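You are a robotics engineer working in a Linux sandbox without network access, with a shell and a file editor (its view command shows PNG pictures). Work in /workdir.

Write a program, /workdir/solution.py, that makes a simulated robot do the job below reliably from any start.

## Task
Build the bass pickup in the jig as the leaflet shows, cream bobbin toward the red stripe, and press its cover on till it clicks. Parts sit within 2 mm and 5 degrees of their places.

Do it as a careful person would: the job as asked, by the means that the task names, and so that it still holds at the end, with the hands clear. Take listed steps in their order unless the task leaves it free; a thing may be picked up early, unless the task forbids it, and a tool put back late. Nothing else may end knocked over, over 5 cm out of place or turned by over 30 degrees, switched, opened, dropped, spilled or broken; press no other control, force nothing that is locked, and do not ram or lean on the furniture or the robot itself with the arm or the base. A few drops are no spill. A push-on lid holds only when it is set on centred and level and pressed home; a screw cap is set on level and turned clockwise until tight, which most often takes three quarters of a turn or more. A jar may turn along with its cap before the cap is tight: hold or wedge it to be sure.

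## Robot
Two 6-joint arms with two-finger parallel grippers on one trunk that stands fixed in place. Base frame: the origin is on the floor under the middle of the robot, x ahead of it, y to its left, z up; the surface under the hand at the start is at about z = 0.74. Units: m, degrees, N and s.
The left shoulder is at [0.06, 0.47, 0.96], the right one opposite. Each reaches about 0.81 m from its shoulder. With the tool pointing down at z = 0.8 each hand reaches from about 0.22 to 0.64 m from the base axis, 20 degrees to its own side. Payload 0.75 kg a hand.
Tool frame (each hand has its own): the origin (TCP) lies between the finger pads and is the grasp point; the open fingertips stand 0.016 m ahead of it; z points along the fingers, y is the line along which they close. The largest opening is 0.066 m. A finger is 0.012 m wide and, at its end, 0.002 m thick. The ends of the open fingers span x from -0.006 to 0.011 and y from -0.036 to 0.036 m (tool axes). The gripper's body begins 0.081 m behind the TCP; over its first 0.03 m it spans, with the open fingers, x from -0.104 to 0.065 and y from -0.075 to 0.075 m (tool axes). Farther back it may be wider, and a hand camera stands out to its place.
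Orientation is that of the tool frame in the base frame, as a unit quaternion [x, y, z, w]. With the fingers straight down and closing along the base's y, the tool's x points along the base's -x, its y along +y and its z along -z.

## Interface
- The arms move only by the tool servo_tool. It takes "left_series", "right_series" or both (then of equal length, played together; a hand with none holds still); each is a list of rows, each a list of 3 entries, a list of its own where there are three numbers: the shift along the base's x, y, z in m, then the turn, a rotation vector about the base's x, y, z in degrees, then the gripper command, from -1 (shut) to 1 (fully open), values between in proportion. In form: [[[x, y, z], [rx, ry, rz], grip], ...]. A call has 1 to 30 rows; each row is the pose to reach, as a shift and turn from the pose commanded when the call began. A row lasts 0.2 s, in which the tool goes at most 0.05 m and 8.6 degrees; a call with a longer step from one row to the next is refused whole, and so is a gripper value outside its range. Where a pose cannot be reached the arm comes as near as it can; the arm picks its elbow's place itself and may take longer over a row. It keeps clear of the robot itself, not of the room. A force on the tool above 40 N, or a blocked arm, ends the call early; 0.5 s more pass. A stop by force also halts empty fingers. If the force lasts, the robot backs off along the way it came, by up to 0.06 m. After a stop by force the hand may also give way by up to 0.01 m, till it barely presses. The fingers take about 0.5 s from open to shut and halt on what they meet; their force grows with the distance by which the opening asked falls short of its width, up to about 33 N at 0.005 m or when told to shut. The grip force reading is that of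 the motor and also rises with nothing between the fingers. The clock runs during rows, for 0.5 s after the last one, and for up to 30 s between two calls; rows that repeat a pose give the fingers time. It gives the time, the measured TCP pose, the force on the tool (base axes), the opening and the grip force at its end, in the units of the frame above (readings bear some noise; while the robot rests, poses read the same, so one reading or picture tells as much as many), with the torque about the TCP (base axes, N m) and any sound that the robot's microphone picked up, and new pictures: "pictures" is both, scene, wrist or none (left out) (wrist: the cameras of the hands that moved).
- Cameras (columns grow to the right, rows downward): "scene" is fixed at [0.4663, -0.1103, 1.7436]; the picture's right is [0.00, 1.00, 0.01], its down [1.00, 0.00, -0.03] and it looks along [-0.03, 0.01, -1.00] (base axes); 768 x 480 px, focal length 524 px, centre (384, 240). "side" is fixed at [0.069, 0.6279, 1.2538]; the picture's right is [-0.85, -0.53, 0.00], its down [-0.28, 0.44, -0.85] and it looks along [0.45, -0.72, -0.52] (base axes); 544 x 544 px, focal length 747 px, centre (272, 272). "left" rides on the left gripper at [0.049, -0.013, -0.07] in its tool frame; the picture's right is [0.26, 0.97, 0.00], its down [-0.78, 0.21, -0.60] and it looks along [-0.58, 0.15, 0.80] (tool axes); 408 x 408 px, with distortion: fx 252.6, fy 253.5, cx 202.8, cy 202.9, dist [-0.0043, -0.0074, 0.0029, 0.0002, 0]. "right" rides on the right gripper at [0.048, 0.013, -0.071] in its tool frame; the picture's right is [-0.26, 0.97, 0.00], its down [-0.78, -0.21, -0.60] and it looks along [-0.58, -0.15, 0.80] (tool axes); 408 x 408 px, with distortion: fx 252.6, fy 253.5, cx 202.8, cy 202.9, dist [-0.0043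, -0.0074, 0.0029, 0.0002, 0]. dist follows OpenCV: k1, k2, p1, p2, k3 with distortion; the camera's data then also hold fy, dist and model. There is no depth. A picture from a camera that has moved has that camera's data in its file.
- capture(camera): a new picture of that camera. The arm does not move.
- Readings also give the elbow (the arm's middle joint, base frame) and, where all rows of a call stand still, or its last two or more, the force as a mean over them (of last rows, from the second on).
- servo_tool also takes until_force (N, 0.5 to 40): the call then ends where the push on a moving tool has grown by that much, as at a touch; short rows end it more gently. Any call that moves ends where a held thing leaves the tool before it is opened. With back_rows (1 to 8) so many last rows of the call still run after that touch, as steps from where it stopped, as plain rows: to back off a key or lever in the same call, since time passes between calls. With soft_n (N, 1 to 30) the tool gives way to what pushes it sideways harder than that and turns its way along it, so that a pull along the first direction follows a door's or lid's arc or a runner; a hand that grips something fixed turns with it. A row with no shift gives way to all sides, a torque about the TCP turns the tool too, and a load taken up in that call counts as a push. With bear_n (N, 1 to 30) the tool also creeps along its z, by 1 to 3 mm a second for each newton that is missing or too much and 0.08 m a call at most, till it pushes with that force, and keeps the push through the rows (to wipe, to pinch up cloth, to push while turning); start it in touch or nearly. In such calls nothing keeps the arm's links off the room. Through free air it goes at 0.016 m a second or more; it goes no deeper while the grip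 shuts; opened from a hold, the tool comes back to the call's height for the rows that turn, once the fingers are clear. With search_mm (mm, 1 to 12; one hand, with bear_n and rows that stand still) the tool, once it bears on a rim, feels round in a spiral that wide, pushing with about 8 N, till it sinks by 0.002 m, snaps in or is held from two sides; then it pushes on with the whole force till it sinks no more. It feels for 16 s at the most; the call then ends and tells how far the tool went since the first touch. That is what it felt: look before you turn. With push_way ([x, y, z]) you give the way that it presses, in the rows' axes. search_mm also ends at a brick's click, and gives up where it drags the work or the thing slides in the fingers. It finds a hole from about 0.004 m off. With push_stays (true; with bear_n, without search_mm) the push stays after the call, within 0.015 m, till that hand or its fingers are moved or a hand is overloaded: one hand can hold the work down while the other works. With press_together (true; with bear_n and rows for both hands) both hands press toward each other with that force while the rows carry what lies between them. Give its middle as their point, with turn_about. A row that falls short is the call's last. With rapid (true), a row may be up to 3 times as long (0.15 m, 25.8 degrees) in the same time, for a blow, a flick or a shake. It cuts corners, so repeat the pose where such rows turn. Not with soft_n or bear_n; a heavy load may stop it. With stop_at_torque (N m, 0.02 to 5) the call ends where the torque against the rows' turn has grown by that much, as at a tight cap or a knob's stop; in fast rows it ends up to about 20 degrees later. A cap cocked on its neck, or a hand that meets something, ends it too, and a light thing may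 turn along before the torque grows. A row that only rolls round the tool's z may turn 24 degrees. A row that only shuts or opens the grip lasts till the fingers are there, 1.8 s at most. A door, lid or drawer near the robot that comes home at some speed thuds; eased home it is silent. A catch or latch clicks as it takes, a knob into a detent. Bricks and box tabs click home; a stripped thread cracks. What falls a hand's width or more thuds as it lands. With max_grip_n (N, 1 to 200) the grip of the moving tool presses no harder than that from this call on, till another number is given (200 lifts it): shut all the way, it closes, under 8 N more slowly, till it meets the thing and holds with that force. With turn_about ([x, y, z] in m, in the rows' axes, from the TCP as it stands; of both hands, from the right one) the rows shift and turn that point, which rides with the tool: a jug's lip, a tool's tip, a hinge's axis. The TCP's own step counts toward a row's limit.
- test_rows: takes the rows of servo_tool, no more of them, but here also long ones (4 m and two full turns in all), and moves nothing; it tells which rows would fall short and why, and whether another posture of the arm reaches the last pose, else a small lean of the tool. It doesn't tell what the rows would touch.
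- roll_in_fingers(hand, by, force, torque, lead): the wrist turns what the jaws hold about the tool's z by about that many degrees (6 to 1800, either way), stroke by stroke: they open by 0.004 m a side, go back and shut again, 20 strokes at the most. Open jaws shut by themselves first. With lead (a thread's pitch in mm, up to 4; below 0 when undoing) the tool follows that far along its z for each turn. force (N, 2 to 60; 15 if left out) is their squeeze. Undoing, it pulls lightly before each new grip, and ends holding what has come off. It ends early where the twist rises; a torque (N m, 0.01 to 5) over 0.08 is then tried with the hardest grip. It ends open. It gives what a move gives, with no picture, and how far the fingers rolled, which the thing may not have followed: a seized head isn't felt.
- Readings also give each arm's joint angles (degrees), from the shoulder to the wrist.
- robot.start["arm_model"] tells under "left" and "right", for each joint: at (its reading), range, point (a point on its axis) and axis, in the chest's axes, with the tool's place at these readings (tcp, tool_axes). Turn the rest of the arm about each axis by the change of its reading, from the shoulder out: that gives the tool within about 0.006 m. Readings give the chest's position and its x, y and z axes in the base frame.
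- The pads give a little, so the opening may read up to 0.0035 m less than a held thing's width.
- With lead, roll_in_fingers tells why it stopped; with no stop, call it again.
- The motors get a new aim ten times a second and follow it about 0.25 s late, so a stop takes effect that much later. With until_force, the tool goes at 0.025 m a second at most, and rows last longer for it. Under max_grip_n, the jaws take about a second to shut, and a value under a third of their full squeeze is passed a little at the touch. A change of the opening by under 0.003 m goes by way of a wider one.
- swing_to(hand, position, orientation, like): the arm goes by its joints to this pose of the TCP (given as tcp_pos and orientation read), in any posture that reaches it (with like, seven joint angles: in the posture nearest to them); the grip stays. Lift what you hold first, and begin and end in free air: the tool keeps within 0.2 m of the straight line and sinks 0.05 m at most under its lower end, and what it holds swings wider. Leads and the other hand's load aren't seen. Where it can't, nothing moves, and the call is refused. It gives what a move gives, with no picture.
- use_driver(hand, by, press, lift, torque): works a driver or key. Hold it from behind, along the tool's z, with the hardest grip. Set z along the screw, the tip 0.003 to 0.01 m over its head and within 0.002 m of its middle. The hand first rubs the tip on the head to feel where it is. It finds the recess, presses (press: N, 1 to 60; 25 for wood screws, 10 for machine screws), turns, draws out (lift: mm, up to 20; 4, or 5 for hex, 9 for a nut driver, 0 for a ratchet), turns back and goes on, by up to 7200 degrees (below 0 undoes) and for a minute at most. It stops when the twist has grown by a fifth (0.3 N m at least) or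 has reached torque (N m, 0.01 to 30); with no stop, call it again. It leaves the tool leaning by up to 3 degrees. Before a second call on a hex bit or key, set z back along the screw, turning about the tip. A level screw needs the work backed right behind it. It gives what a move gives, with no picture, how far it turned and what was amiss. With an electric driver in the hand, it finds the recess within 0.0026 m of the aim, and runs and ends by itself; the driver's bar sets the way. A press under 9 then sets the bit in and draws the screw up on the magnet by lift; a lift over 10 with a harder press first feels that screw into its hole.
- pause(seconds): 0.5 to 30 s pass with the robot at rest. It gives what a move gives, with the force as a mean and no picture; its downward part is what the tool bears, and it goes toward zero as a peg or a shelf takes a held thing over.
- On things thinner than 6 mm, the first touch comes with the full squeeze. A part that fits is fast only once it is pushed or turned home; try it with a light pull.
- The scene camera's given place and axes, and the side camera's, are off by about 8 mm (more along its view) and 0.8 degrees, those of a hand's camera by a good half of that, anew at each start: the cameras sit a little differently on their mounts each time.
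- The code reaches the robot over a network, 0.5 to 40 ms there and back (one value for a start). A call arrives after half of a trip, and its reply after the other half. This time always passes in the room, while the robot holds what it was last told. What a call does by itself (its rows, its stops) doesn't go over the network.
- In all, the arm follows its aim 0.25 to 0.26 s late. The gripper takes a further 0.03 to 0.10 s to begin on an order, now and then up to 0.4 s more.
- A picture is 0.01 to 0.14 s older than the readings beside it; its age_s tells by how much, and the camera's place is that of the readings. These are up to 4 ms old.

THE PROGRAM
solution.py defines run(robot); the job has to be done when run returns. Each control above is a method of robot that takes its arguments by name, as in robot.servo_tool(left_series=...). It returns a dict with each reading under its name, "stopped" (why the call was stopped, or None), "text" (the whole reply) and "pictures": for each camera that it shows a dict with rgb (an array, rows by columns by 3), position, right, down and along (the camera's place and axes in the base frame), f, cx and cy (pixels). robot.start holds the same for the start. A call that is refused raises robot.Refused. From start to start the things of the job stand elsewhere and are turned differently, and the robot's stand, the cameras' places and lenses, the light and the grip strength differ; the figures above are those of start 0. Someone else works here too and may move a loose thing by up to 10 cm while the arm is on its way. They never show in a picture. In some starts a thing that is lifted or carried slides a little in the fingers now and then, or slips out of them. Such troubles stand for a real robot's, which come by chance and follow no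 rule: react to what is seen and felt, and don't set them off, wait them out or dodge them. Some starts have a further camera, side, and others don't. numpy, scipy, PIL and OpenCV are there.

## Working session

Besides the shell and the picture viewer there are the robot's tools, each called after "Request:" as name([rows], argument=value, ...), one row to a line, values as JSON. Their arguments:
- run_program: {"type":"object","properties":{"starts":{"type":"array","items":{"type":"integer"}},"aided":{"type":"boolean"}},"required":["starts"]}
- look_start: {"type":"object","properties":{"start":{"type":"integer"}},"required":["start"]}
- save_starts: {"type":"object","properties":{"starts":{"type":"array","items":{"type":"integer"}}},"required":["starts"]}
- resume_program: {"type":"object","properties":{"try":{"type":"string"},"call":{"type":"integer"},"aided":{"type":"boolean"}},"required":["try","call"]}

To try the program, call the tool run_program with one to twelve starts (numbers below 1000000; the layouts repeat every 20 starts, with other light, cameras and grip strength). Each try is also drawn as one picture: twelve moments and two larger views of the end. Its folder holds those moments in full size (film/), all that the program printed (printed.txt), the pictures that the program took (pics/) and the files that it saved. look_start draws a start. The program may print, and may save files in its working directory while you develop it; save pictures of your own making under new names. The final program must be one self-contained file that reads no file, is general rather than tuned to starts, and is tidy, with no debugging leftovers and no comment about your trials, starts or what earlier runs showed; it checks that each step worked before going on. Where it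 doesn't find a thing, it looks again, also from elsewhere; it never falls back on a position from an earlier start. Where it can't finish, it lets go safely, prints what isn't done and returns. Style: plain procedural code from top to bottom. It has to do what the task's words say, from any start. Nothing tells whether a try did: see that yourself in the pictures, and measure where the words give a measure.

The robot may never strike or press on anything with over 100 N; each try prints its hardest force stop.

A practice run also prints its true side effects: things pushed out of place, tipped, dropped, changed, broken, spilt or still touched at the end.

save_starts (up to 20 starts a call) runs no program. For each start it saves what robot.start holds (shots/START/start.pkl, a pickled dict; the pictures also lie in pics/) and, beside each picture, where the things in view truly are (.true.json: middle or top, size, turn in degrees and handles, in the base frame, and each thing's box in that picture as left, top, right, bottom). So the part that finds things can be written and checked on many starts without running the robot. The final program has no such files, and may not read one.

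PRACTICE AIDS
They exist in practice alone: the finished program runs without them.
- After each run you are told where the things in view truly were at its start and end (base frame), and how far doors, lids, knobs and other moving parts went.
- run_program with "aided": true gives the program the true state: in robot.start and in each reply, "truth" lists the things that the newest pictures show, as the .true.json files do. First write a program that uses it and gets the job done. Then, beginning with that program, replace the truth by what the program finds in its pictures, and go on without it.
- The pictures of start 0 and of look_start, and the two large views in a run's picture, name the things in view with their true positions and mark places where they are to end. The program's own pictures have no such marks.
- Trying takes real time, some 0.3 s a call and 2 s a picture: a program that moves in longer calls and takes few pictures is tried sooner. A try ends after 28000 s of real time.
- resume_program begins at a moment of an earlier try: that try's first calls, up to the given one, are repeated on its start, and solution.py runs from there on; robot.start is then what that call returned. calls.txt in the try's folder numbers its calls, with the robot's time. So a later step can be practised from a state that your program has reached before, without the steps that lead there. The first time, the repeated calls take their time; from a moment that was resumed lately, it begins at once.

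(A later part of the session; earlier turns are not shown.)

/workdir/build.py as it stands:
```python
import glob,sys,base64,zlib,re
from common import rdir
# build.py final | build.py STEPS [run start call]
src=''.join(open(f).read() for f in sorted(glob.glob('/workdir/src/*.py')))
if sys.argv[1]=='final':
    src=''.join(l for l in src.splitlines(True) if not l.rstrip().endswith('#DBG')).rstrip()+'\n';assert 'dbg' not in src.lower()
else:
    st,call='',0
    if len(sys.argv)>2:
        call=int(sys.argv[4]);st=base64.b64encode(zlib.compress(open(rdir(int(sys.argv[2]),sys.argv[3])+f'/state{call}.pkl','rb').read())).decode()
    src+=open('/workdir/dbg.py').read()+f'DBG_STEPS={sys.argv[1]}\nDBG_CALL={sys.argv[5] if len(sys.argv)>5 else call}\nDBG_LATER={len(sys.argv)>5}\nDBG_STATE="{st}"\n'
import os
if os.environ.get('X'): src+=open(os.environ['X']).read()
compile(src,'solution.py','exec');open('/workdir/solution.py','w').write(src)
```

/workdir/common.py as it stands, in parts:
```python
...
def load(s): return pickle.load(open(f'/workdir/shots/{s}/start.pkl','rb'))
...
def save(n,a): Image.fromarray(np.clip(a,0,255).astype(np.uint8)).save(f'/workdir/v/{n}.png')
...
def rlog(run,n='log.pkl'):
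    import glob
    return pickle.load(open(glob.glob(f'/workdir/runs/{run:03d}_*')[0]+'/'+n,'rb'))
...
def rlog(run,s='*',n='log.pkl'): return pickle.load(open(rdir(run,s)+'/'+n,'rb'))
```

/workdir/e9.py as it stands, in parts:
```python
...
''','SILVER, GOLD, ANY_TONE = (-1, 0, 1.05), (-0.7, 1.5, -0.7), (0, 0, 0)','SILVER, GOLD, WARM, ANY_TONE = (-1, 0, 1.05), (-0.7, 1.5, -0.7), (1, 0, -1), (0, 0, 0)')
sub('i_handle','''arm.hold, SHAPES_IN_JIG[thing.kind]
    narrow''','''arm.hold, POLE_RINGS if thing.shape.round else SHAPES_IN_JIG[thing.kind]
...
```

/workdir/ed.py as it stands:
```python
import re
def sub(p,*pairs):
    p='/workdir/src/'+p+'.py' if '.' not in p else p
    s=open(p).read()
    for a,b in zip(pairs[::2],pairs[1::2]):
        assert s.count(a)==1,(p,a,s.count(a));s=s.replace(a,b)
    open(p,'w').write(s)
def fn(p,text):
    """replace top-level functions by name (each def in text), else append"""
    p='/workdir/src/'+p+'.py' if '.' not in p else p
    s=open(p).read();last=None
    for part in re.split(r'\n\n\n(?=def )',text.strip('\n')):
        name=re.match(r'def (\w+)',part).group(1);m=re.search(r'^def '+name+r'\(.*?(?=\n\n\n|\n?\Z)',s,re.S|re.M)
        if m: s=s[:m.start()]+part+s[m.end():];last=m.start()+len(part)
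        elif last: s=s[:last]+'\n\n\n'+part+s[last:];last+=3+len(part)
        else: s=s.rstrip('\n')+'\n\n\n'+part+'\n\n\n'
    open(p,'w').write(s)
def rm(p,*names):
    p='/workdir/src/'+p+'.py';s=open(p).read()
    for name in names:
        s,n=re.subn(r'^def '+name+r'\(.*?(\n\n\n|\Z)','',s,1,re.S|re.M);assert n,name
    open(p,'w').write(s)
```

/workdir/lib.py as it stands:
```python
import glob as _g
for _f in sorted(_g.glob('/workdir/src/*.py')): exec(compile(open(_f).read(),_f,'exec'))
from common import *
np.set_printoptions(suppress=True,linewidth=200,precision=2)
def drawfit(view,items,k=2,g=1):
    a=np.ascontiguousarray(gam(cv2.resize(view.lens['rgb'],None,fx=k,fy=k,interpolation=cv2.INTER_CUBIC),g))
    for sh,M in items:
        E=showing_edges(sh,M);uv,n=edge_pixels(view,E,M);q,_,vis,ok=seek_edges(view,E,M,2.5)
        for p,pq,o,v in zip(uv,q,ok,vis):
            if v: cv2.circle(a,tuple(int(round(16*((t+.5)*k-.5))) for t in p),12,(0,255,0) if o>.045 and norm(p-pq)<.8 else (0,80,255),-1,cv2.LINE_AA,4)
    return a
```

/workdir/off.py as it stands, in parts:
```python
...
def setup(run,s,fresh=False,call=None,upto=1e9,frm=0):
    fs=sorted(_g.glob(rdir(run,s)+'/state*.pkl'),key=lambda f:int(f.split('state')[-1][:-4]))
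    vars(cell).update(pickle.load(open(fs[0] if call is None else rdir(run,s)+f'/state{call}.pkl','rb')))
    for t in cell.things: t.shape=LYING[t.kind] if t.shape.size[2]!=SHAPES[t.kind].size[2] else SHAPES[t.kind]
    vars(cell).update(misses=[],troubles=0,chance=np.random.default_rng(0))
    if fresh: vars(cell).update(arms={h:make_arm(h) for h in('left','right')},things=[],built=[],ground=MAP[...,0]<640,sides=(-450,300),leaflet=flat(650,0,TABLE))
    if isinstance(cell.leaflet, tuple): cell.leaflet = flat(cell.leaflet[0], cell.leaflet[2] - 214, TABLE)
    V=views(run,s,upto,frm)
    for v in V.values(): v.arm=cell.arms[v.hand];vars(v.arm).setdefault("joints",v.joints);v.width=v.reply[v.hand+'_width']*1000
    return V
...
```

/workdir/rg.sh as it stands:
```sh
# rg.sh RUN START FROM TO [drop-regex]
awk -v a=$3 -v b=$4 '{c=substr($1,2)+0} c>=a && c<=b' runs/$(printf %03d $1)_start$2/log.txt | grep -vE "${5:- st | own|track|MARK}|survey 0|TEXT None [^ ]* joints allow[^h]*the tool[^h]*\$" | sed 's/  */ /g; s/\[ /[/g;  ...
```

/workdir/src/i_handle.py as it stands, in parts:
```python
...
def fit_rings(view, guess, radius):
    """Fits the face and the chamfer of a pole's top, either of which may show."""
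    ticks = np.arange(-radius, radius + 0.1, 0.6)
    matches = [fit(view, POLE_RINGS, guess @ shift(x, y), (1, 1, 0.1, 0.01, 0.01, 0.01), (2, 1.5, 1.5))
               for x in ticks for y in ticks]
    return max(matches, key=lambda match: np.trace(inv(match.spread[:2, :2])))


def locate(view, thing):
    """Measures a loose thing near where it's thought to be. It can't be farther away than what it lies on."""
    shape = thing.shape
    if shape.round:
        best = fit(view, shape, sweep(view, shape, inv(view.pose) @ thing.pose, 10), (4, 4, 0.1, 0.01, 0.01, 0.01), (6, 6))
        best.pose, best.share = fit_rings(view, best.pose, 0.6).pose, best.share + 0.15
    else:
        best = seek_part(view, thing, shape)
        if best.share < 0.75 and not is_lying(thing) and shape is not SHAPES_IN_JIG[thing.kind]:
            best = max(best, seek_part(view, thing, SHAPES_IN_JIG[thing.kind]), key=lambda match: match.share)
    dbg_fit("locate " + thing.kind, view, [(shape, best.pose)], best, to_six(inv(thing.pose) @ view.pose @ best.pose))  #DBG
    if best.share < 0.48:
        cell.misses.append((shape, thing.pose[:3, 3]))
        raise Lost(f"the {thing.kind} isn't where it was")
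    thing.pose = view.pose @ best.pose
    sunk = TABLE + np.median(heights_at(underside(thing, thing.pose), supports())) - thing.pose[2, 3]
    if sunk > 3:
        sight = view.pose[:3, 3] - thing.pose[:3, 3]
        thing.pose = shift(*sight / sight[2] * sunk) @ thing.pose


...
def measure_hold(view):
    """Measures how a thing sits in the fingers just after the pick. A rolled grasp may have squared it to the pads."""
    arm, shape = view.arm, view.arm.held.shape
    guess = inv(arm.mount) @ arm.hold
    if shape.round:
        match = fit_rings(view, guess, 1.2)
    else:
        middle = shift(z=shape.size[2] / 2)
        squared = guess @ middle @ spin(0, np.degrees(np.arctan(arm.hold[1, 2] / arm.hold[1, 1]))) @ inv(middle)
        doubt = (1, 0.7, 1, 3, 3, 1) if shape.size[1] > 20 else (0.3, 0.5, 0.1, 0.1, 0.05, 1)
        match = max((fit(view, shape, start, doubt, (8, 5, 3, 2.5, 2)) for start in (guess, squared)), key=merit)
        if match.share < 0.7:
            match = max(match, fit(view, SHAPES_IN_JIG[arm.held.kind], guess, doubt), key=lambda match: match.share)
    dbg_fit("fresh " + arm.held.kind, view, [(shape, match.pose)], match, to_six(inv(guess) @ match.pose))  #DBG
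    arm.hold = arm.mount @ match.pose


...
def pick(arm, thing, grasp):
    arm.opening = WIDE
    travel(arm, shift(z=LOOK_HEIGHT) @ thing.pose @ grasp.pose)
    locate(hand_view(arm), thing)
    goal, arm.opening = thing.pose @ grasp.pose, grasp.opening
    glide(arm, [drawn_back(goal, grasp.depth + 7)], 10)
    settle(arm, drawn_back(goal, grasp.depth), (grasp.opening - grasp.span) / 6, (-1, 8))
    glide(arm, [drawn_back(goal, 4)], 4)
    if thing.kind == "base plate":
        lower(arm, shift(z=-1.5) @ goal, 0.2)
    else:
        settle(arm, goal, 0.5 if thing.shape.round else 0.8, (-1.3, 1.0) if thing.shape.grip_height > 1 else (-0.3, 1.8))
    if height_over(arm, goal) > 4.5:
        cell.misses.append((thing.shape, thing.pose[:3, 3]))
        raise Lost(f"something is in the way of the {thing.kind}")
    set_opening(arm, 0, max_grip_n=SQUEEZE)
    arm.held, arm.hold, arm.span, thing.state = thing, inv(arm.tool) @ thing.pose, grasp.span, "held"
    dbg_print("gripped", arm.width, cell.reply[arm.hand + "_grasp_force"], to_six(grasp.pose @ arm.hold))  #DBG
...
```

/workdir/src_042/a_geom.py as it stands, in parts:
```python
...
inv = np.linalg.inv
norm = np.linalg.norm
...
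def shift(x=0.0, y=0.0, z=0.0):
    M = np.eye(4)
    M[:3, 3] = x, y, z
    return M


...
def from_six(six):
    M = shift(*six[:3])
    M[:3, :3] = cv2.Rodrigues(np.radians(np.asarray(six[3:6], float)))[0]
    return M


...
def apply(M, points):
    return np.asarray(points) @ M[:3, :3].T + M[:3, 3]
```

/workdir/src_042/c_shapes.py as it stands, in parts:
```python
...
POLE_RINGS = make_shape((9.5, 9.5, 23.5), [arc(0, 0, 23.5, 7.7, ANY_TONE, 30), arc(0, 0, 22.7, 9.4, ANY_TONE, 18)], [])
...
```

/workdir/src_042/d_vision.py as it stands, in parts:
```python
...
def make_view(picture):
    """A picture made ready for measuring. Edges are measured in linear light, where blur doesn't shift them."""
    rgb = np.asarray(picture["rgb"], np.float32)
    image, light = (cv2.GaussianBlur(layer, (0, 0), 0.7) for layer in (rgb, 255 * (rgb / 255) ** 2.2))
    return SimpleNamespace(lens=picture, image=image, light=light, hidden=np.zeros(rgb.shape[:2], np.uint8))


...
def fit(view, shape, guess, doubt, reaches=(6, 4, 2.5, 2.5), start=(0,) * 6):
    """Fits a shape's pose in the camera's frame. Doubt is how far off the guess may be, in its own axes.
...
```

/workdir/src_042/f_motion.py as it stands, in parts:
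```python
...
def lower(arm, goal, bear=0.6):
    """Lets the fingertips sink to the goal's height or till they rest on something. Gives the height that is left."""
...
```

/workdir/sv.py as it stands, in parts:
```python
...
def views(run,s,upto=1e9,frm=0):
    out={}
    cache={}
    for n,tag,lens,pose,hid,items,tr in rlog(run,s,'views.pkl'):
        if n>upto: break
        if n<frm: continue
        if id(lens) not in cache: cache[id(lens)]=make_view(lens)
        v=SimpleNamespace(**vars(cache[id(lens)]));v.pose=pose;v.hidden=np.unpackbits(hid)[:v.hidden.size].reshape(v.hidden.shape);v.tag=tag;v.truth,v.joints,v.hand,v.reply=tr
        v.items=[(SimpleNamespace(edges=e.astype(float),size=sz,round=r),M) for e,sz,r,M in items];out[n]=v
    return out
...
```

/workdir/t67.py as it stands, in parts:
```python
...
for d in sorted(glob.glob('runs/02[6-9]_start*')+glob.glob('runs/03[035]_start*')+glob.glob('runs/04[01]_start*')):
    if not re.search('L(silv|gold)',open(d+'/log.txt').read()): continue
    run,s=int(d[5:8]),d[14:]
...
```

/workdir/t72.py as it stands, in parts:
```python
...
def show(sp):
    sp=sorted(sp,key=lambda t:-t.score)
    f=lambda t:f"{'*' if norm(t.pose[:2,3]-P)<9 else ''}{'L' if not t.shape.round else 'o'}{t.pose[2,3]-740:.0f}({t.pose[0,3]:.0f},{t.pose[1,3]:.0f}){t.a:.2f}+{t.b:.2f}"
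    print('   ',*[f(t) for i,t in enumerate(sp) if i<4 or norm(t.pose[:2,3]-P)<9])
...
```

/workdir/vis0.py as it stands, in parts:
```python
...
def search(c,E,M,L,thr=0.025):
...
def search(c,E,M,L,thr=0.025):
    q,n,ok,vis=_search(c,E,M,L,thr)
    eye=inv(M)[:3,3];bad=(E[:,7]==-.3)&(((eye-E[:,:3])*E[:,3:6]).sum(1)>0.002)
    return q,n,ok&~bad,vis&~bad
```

View /workdir/v/a.png

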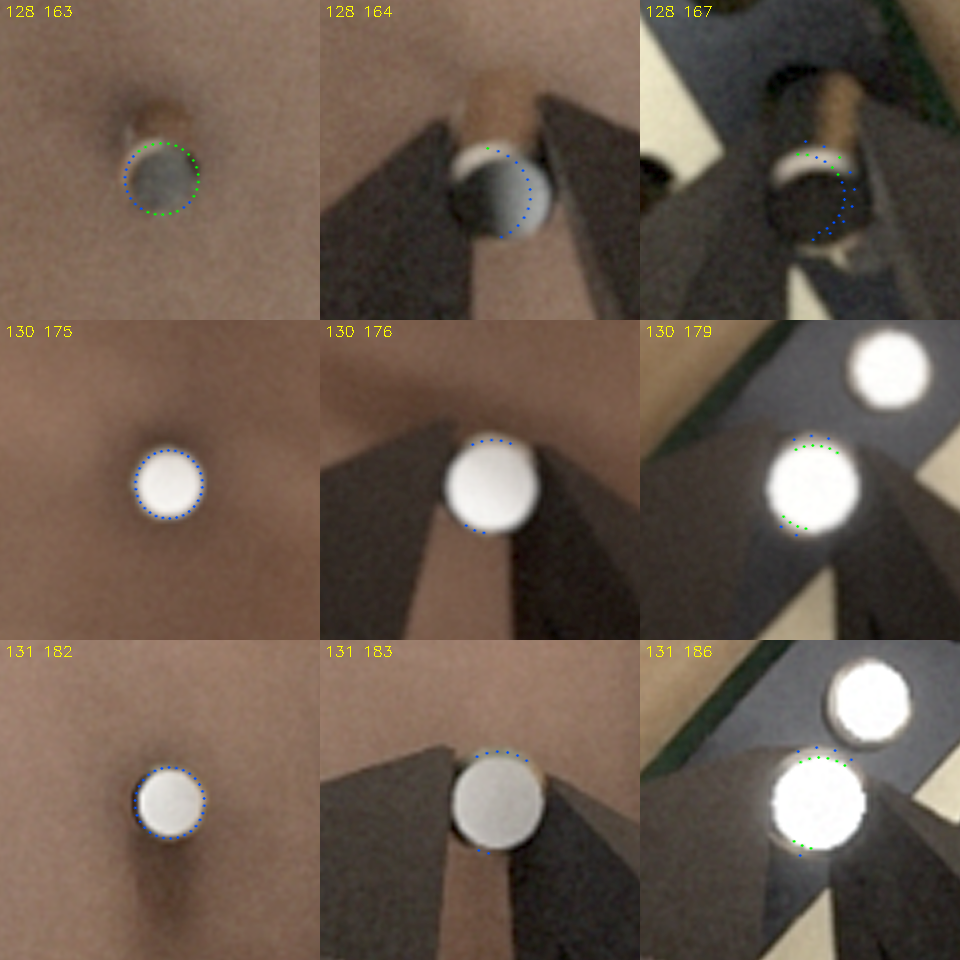

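```bash
cd /workdir && cat > t74.py <<'E'
from sv import *
import glob
rows=[]
for d in sorted(glob.glob('runs/042_start*')+glob.glob('runs/033_start*')):
    run,s=int(d[5:8]),d[14:]
    st=pickle.load(open(sorted(glob.glob(d+'/state*.pkl'))[0],'rb'))
    log=open(d+'/log.txt').read()
    for n,tag,lens,pose,hid,items,tr in rlog(run,s,'views.pkl'):
        if tag.startswith('fresh') and 'pole' in tag:
            H=st['arms'][tr[2]].mount@items[0][3]
            rest=log[log.index(f'#{n} fresh'):];rest=rest[:rest.index('MARK')]
            pk=re.findall(r'peck 19 \S+ (\S+) \[(.*?)\]',rest)
            if pk:
                e=np.array(pk[0][1].split(),float)
                rows.append((run,int(s),n,apply(H,(0,0,23.5))[1],np.degrees(np.arctan2(H[0,2],-H[2,2])),float(pk[0][0]),norm(e[:2]),tr[2]=='left','silver' in tag))
R=np.array(rows);np.save('t74.npy',R)
bad=R[:,5]>3
print(len(R),bad.sum());print('y pct',np.percentile(R[~bad,3],[1,5,25,50,75,95,99]))
print(R[bad])
for lo,hi in((-90,-30),(-30,-24),(-24,-15),(-15,-5),(-5,5),(5,15),(15,24),(24,30),(30,90)):
    m=(R[:,4]>lo)&(R[:,4]<=hi);print(lo,hi,m.sum(),bad[m].sum())
for lo,hi in((0,.2),(.2,.4),(.4,.6),(.6,1),(1,9)):
    m=(abs(R[:,3])>lo)&(abs(R[:,3])<=hi);print(lo,hi,m.sum(),bad[m].sum())
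E
python t74.py
```

```text
245 32
y pct [-0.39 -0.26 -0.12 -0.01  0.11  0.33  0.43]
[[ 33.    83.   182.    -0.41  38.22   9.7    1.33   1.     1.  ]
 [ 33.    84.   153.     0.2   19.8    8.4    1.     0.     1.  ]
 [ 33.    87.   158.     0.77  26.72   5.7    0.78   0.     1.  ]
 [ 33.    88.   202.     0.02  10.32   8.1    0.67   0.     0.  ]
 [ 33.    90.   165.     0.09  10.43   9.9    1.11   0.     1.  ]
 [ 33.    90.   223.    -0.39  19.74   9.1    1.41   1.     0.  ]
 [ 33.    91.   172.    -0.28  38.16   7.5    1.28   1.     1.  ]
 [ 33.    91.   198.    -0.21  26.72   7.7    0.93   1.     1.  ]
 [ 33.    97.   172.     0.15  10.3    7.     3.15   0.     1.  ]
 [ 33.    97.   218.     0.29   9.79  11.7    0.74   0.     0.  ]
 [ 33.    97.   226.    -0.15  10.21  12.1    1.15   0.     0.  ]
 [ 33.    97.   246.    -0.1    9.61   9.1    1.38   0.     0.  ]
 [ 33.    97.   254.    -0.26   9.36   6.5    0.4    0.     0.  ]
 [ 33.    97.   262.    -0.29   9.98   7.3    0.5    0.     0.  ]
 [ 33.    97.   282.     0.16  10.11   8.     0.25   0.     0.  ]
 [ 33.    97.   290.    -0.44   9.94   8.6    2.14   0.     0.  ]
 [ 33.    97.   298.    -1.13   9.94   7.     1.07   0.     0.  ]
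 [ 33.    97.   318.     0.21  10.16  11.8    1.45   0.     0.  ]
 [ 33.    97.   348.     0.18  38.05   9.8    1.29   0.     0.  ]
 [ 33.    98.   206.    -0.15  26.87   7.7    2.58   1.     1.  ]
 [ 33.    98.   245.    -0.05  26.86   8.7    1.49   1.     0.  ]
 [ 42.   122.   192.    -0.01  19.94   7.4    1.73   1.     1.  ]
 [ 42.   123.   200.    -0.18  32.88   7.     2.2    1.     1.  ]
 [ 42.   123.   234.     0.01   9.89   6.9    1.18   0.     0.  ]
 [ 42.   123.   244.    -0.13  27.25   4.3    0.86   1.     0.  ]
 [ 42.   124.   227.    -0.13  10.71   5.4    0.13   0.     1.  ]
 [ 42.   125.   222.    -0.17  37.85   4.9    0.93   1.     0.  ]
 [ 42.   127.   210.     0.01  10.19   7.6    0.66   0.     0.  ]
 [ 42.   128.   164.    -1.78   9.71   6.2    0.8    0.     1.  ]
 [ 42.   129.   163.    -0.46  10.54   8.1    2.21   1.     1.  ]
 [ 42.   130.   176.    -0.09  27.08   8.5    1.12   1.     1.  ]
 [ 42.   131.   183.    -0.27  26.46   8.6    1.13   1.     1.  ]]
-90 -30 0 0
-30 -24 0 0
-24 -15 0 0
-15 -5 0 0
-5 5 0 0
5 15 128 17
15 24 43 3
24 30 37 7
30 90 37 5
0 0.2 174 17
0.2 0.4 59 9
0.4 0.6 7 3
0.6 1 3 1
1 9 2 2
```

```bash
cd /workdir && W=150 ./rg.sh 42 121 87 125 " own|MARK|slide|cal|fingers|spotted|survey" | head -40; W=150 ./rg.sh 42 129 74 110 " own|MARK|slide|cal|fingers|spotted|survey" | head -40
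```

```text
87 plan base plate 3.9 right [-5. 0 16. -11. 0 180.] [478. -40. 758. 0 0. 90.] True
91 #116 locate base plate 143/149 [-0.43 -0.07 0.13 0.07 -0.03 -0.43]
93 st [-3.88 -1.71 -6.88 -0.74 0.74 -0.25] z33.0 lead [-1.15 -1.43] Fz -2.9
94 st [-1.88 -0.42 -3.27 -0.37 0.1 -0.2] z29.4 lead [0.78 -0.31] Fz 1.4
96 st [-1.24 -0.03 -1.34 -0.43 0.41 0.16] z18.1 lead [-0.35 -0.35] Fz 2.5
97 st [-1.68 0.41 -1.34 -0.16 0.59 0.26] z17.9 lead [-0.1 -0.35] Fz 2.3
98 st [-0.56 -0.69 -1.12 -0.38 0.47 -0.38] z17.5 lead [0.15 -0.35] Fz 1.5
99 gripped 0.0 23.7 [-0.69 -0.19 -2.02 0.08 0.3 -0.34]
100 st [-0.07 0.18 -0.11 0.01 -0.03 -0.06] z16.9 lead [-1.15 -0.36] Fz -1.8
112 plan base plate 3.9 right [5. 0 16. 0 7. 0.] [478. -40. 758. 0 0 -90.] True
115 #120 locate base plate 145/152 [0.06 -0.14 0.27 0.03 -0.06 0.05]
117 st [-3.48 -2.2 -5.55 -0.53 0.73 -0.09] z31.8 lead [-1.15 -1.15] Fz -1.8
118 st [-1.44 -1.15 -1.7 -0.15 0.07 -0.08] z28.0 lead [0.65 -0.31] Fz 2.1
120 st [-0.42 -0.91 -1.27 -0.35 0.17 -0.11] z17.9 lead [-0.35 -0.34] Fz 1.1
121 st [-0.95 -1.26 -1.5 -0.46 0.27 -0.11] z17.9 lead [-0.1 -0.35] Fz 2.5
122 st [-0.42 -0.73 -0.05 -0.33 0.13 -0.11] z16.5 lead [0.15 -0.35] Fz 2.0
123 st [-0.04 -0.58 -0.74 -0.26 0.03 -0.13] z15.7 lead [0.16 -0.35] Fz 2.5
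124 st [0.62 0.07 -0.16 -0.11 -0.15 -0.1] z14.4 lead [0.17 -0.35] Fz 1.9
125 st [0.25 -0.47 -0.03 -0.23 -0.06 -0.15] z13.4 lead [0.18 -0.35] Fz 3.3
74 plan base plate 9.8 right [-13. 0 16. 0 0 180.] [330. -30. 740. 0 0. 90.] False
78 #94 locate base plate 93/106 [2.13 -2.59 11.14 0.35 -11.76 -3.73]
80 st [-0.22 -1.82 -1.93 -0.19 0.58 -0.39] z22.4 lead [0.83 -1.22] Fz 2.7
82 st [-0.8 0.16 -1.21 -0.3 0.19 -0.16] z12.2 lead [-0.35 -0.4] Fz 1.6
83 st [-1.52 -0.49 -1.7 -0.38 0.47 -0.17] z12.4 lead [-0.1 -0.4] Fz 1.4
84 st [-0.82 0.04 -1.35 -0.19 0.33 -0.19] z12.2 lead [0.15 -0.4] Fz 1.6
85 gripped 0.0 21.0 [-0.83 0.47 -3.2 -0.06 0.29 -0.28]
86 st [0.13 -0.67 -0.19 -0.23 -0.1 -0.03] z12.5 lead [-1.15 -0.4] Fz -1.2
98 plan base plate 12.0 right [2. 0 14. 0 34. 0.] [476. 56. 758. 0 0 -90.] True
102 #98 locate base plate 148/152 [3.04 0.98 11.92 0.51 -11.67 1.15]
104 st [0.11 -0.07 -2.6 -0.14 0.21 0.12] z26.6 lead [-1.15 -0.4] Fz -0.2
106 st [0.3 0.32 -1.36 0.03 -0.03 0.03] z16.3 lead [-0.35 -0.43] Fz 0.5
107 st [-0.12 0.38 -1.13 0.04 -0.01 0.04] z15.9 lead [-0.1 -0.43] Fz 2.1
108 st [0.32 0.26 1.31 0.08 -0.06 -0.04] z13.1 lead [0.15 -0.41] Fz 1.1
109 st [-0.19 -0.33 0.77 -0.06 0.03 -0.04] z10.8 lead [0.16 -0.41] Fz 2.6
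110 gripped 48.0 26.0 [-0.22 0.07 2.07 0 0.14 -0.09]
```

```bash
cd /workdir && python - <<'E'
from ed import *
sub('i_handle','lower(arm, shift(z=-1.5) @ goal, 0.2)','lower(arm, shift(z=-1.5) @ goal, 0.4)',
'''        match = fit_rings(view, guess, 1.2)
''','''        between_pads = inv(arm.hold)[:2, 0]
        match = fit_rings(view, guess, np.outer(np.linspace(-1.5, 1.5, 7), between_pads / norm(between_pads)))
''',
'''        best.pose, best.share = fit_rings(view, best.pose, 0.6).pose, best.share + 0.15
''','''        best.pose = fit_rings(view, best.pose, [(x, y) for x in (-0.6, 0, 0.6) for y in (-0.6, 0, 0.6)]).pose
        best.share += 0.15
''')
fn('i_handle','''def fit_rings(view, guess, offsets):
    """Fits the face and the chamfer of a pole's top, either of which may show."""
    matches = [fit(view, POLE_RINGS, guess @ shift(x, y), (1, 1, 0.1, 0.01, 0.01, 0.01), (2, 1.5, 1.5)) for x, y in offsets]
    return max(matches, key=lambda match: np.trace(inv(match.spread[:2, :2])))''')
E
cat > t75.py <<'E'
from sv import *
import glob
rows=[]
for d in sorted(glob.glob('runs/042_start*')):
    run,s=int(d[5:8]),d[14:]
    st=pickle.load(open(sorted(glob.glob(d+'/state*.pkl'))[0],'rb'))
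    log=open(d+'/log.txt').read()
    for n,tag,lens,pose,hid,items,tr in rlog(run,s,'views.pkl'):
        if tag.startswith('fresh') and 'pole' in tag:
            off=np.array(re.search(rf'#{n} fresh.*?\[(.*?)\]',log).group(1).split(),float)
            M=items[0][3];g=M@inv(from_six(off));mt=st['arms'][tr[2]].mount
            v=make_view(lens);v.hidden=np.unpackbits(hid)[:v.hidden.size].reshape(v.hidden.shape)
            b=inv(mt@g)[:2,0];m=fit_rings(v,g,np.outer(np.linspace(-1.5,1.5,7),b/norm(b)))
            dd=apply(mt@m.pose,(0,0,23.5))-apply(mt@M,(0,0,23.5));rows.append(norm(dd))
            if norm(dd)>.25: print(s,n,dd,apply(mt@m.pose,(0,0,23.5))[1].round(2))
print(len(rows),np.median(rows))
E
python t75.py
```

```text
125 174 [ 0.14 -0.42  0.03] -0.19
128 164 [-0.64  1.79 -0.11] 0.01
128 235 [-0.12  0.35 -0.02] 0.26
129 0.040456516663880136
```

```bash
cd /workdir && python build.py 17
```

```text
(no output)
```

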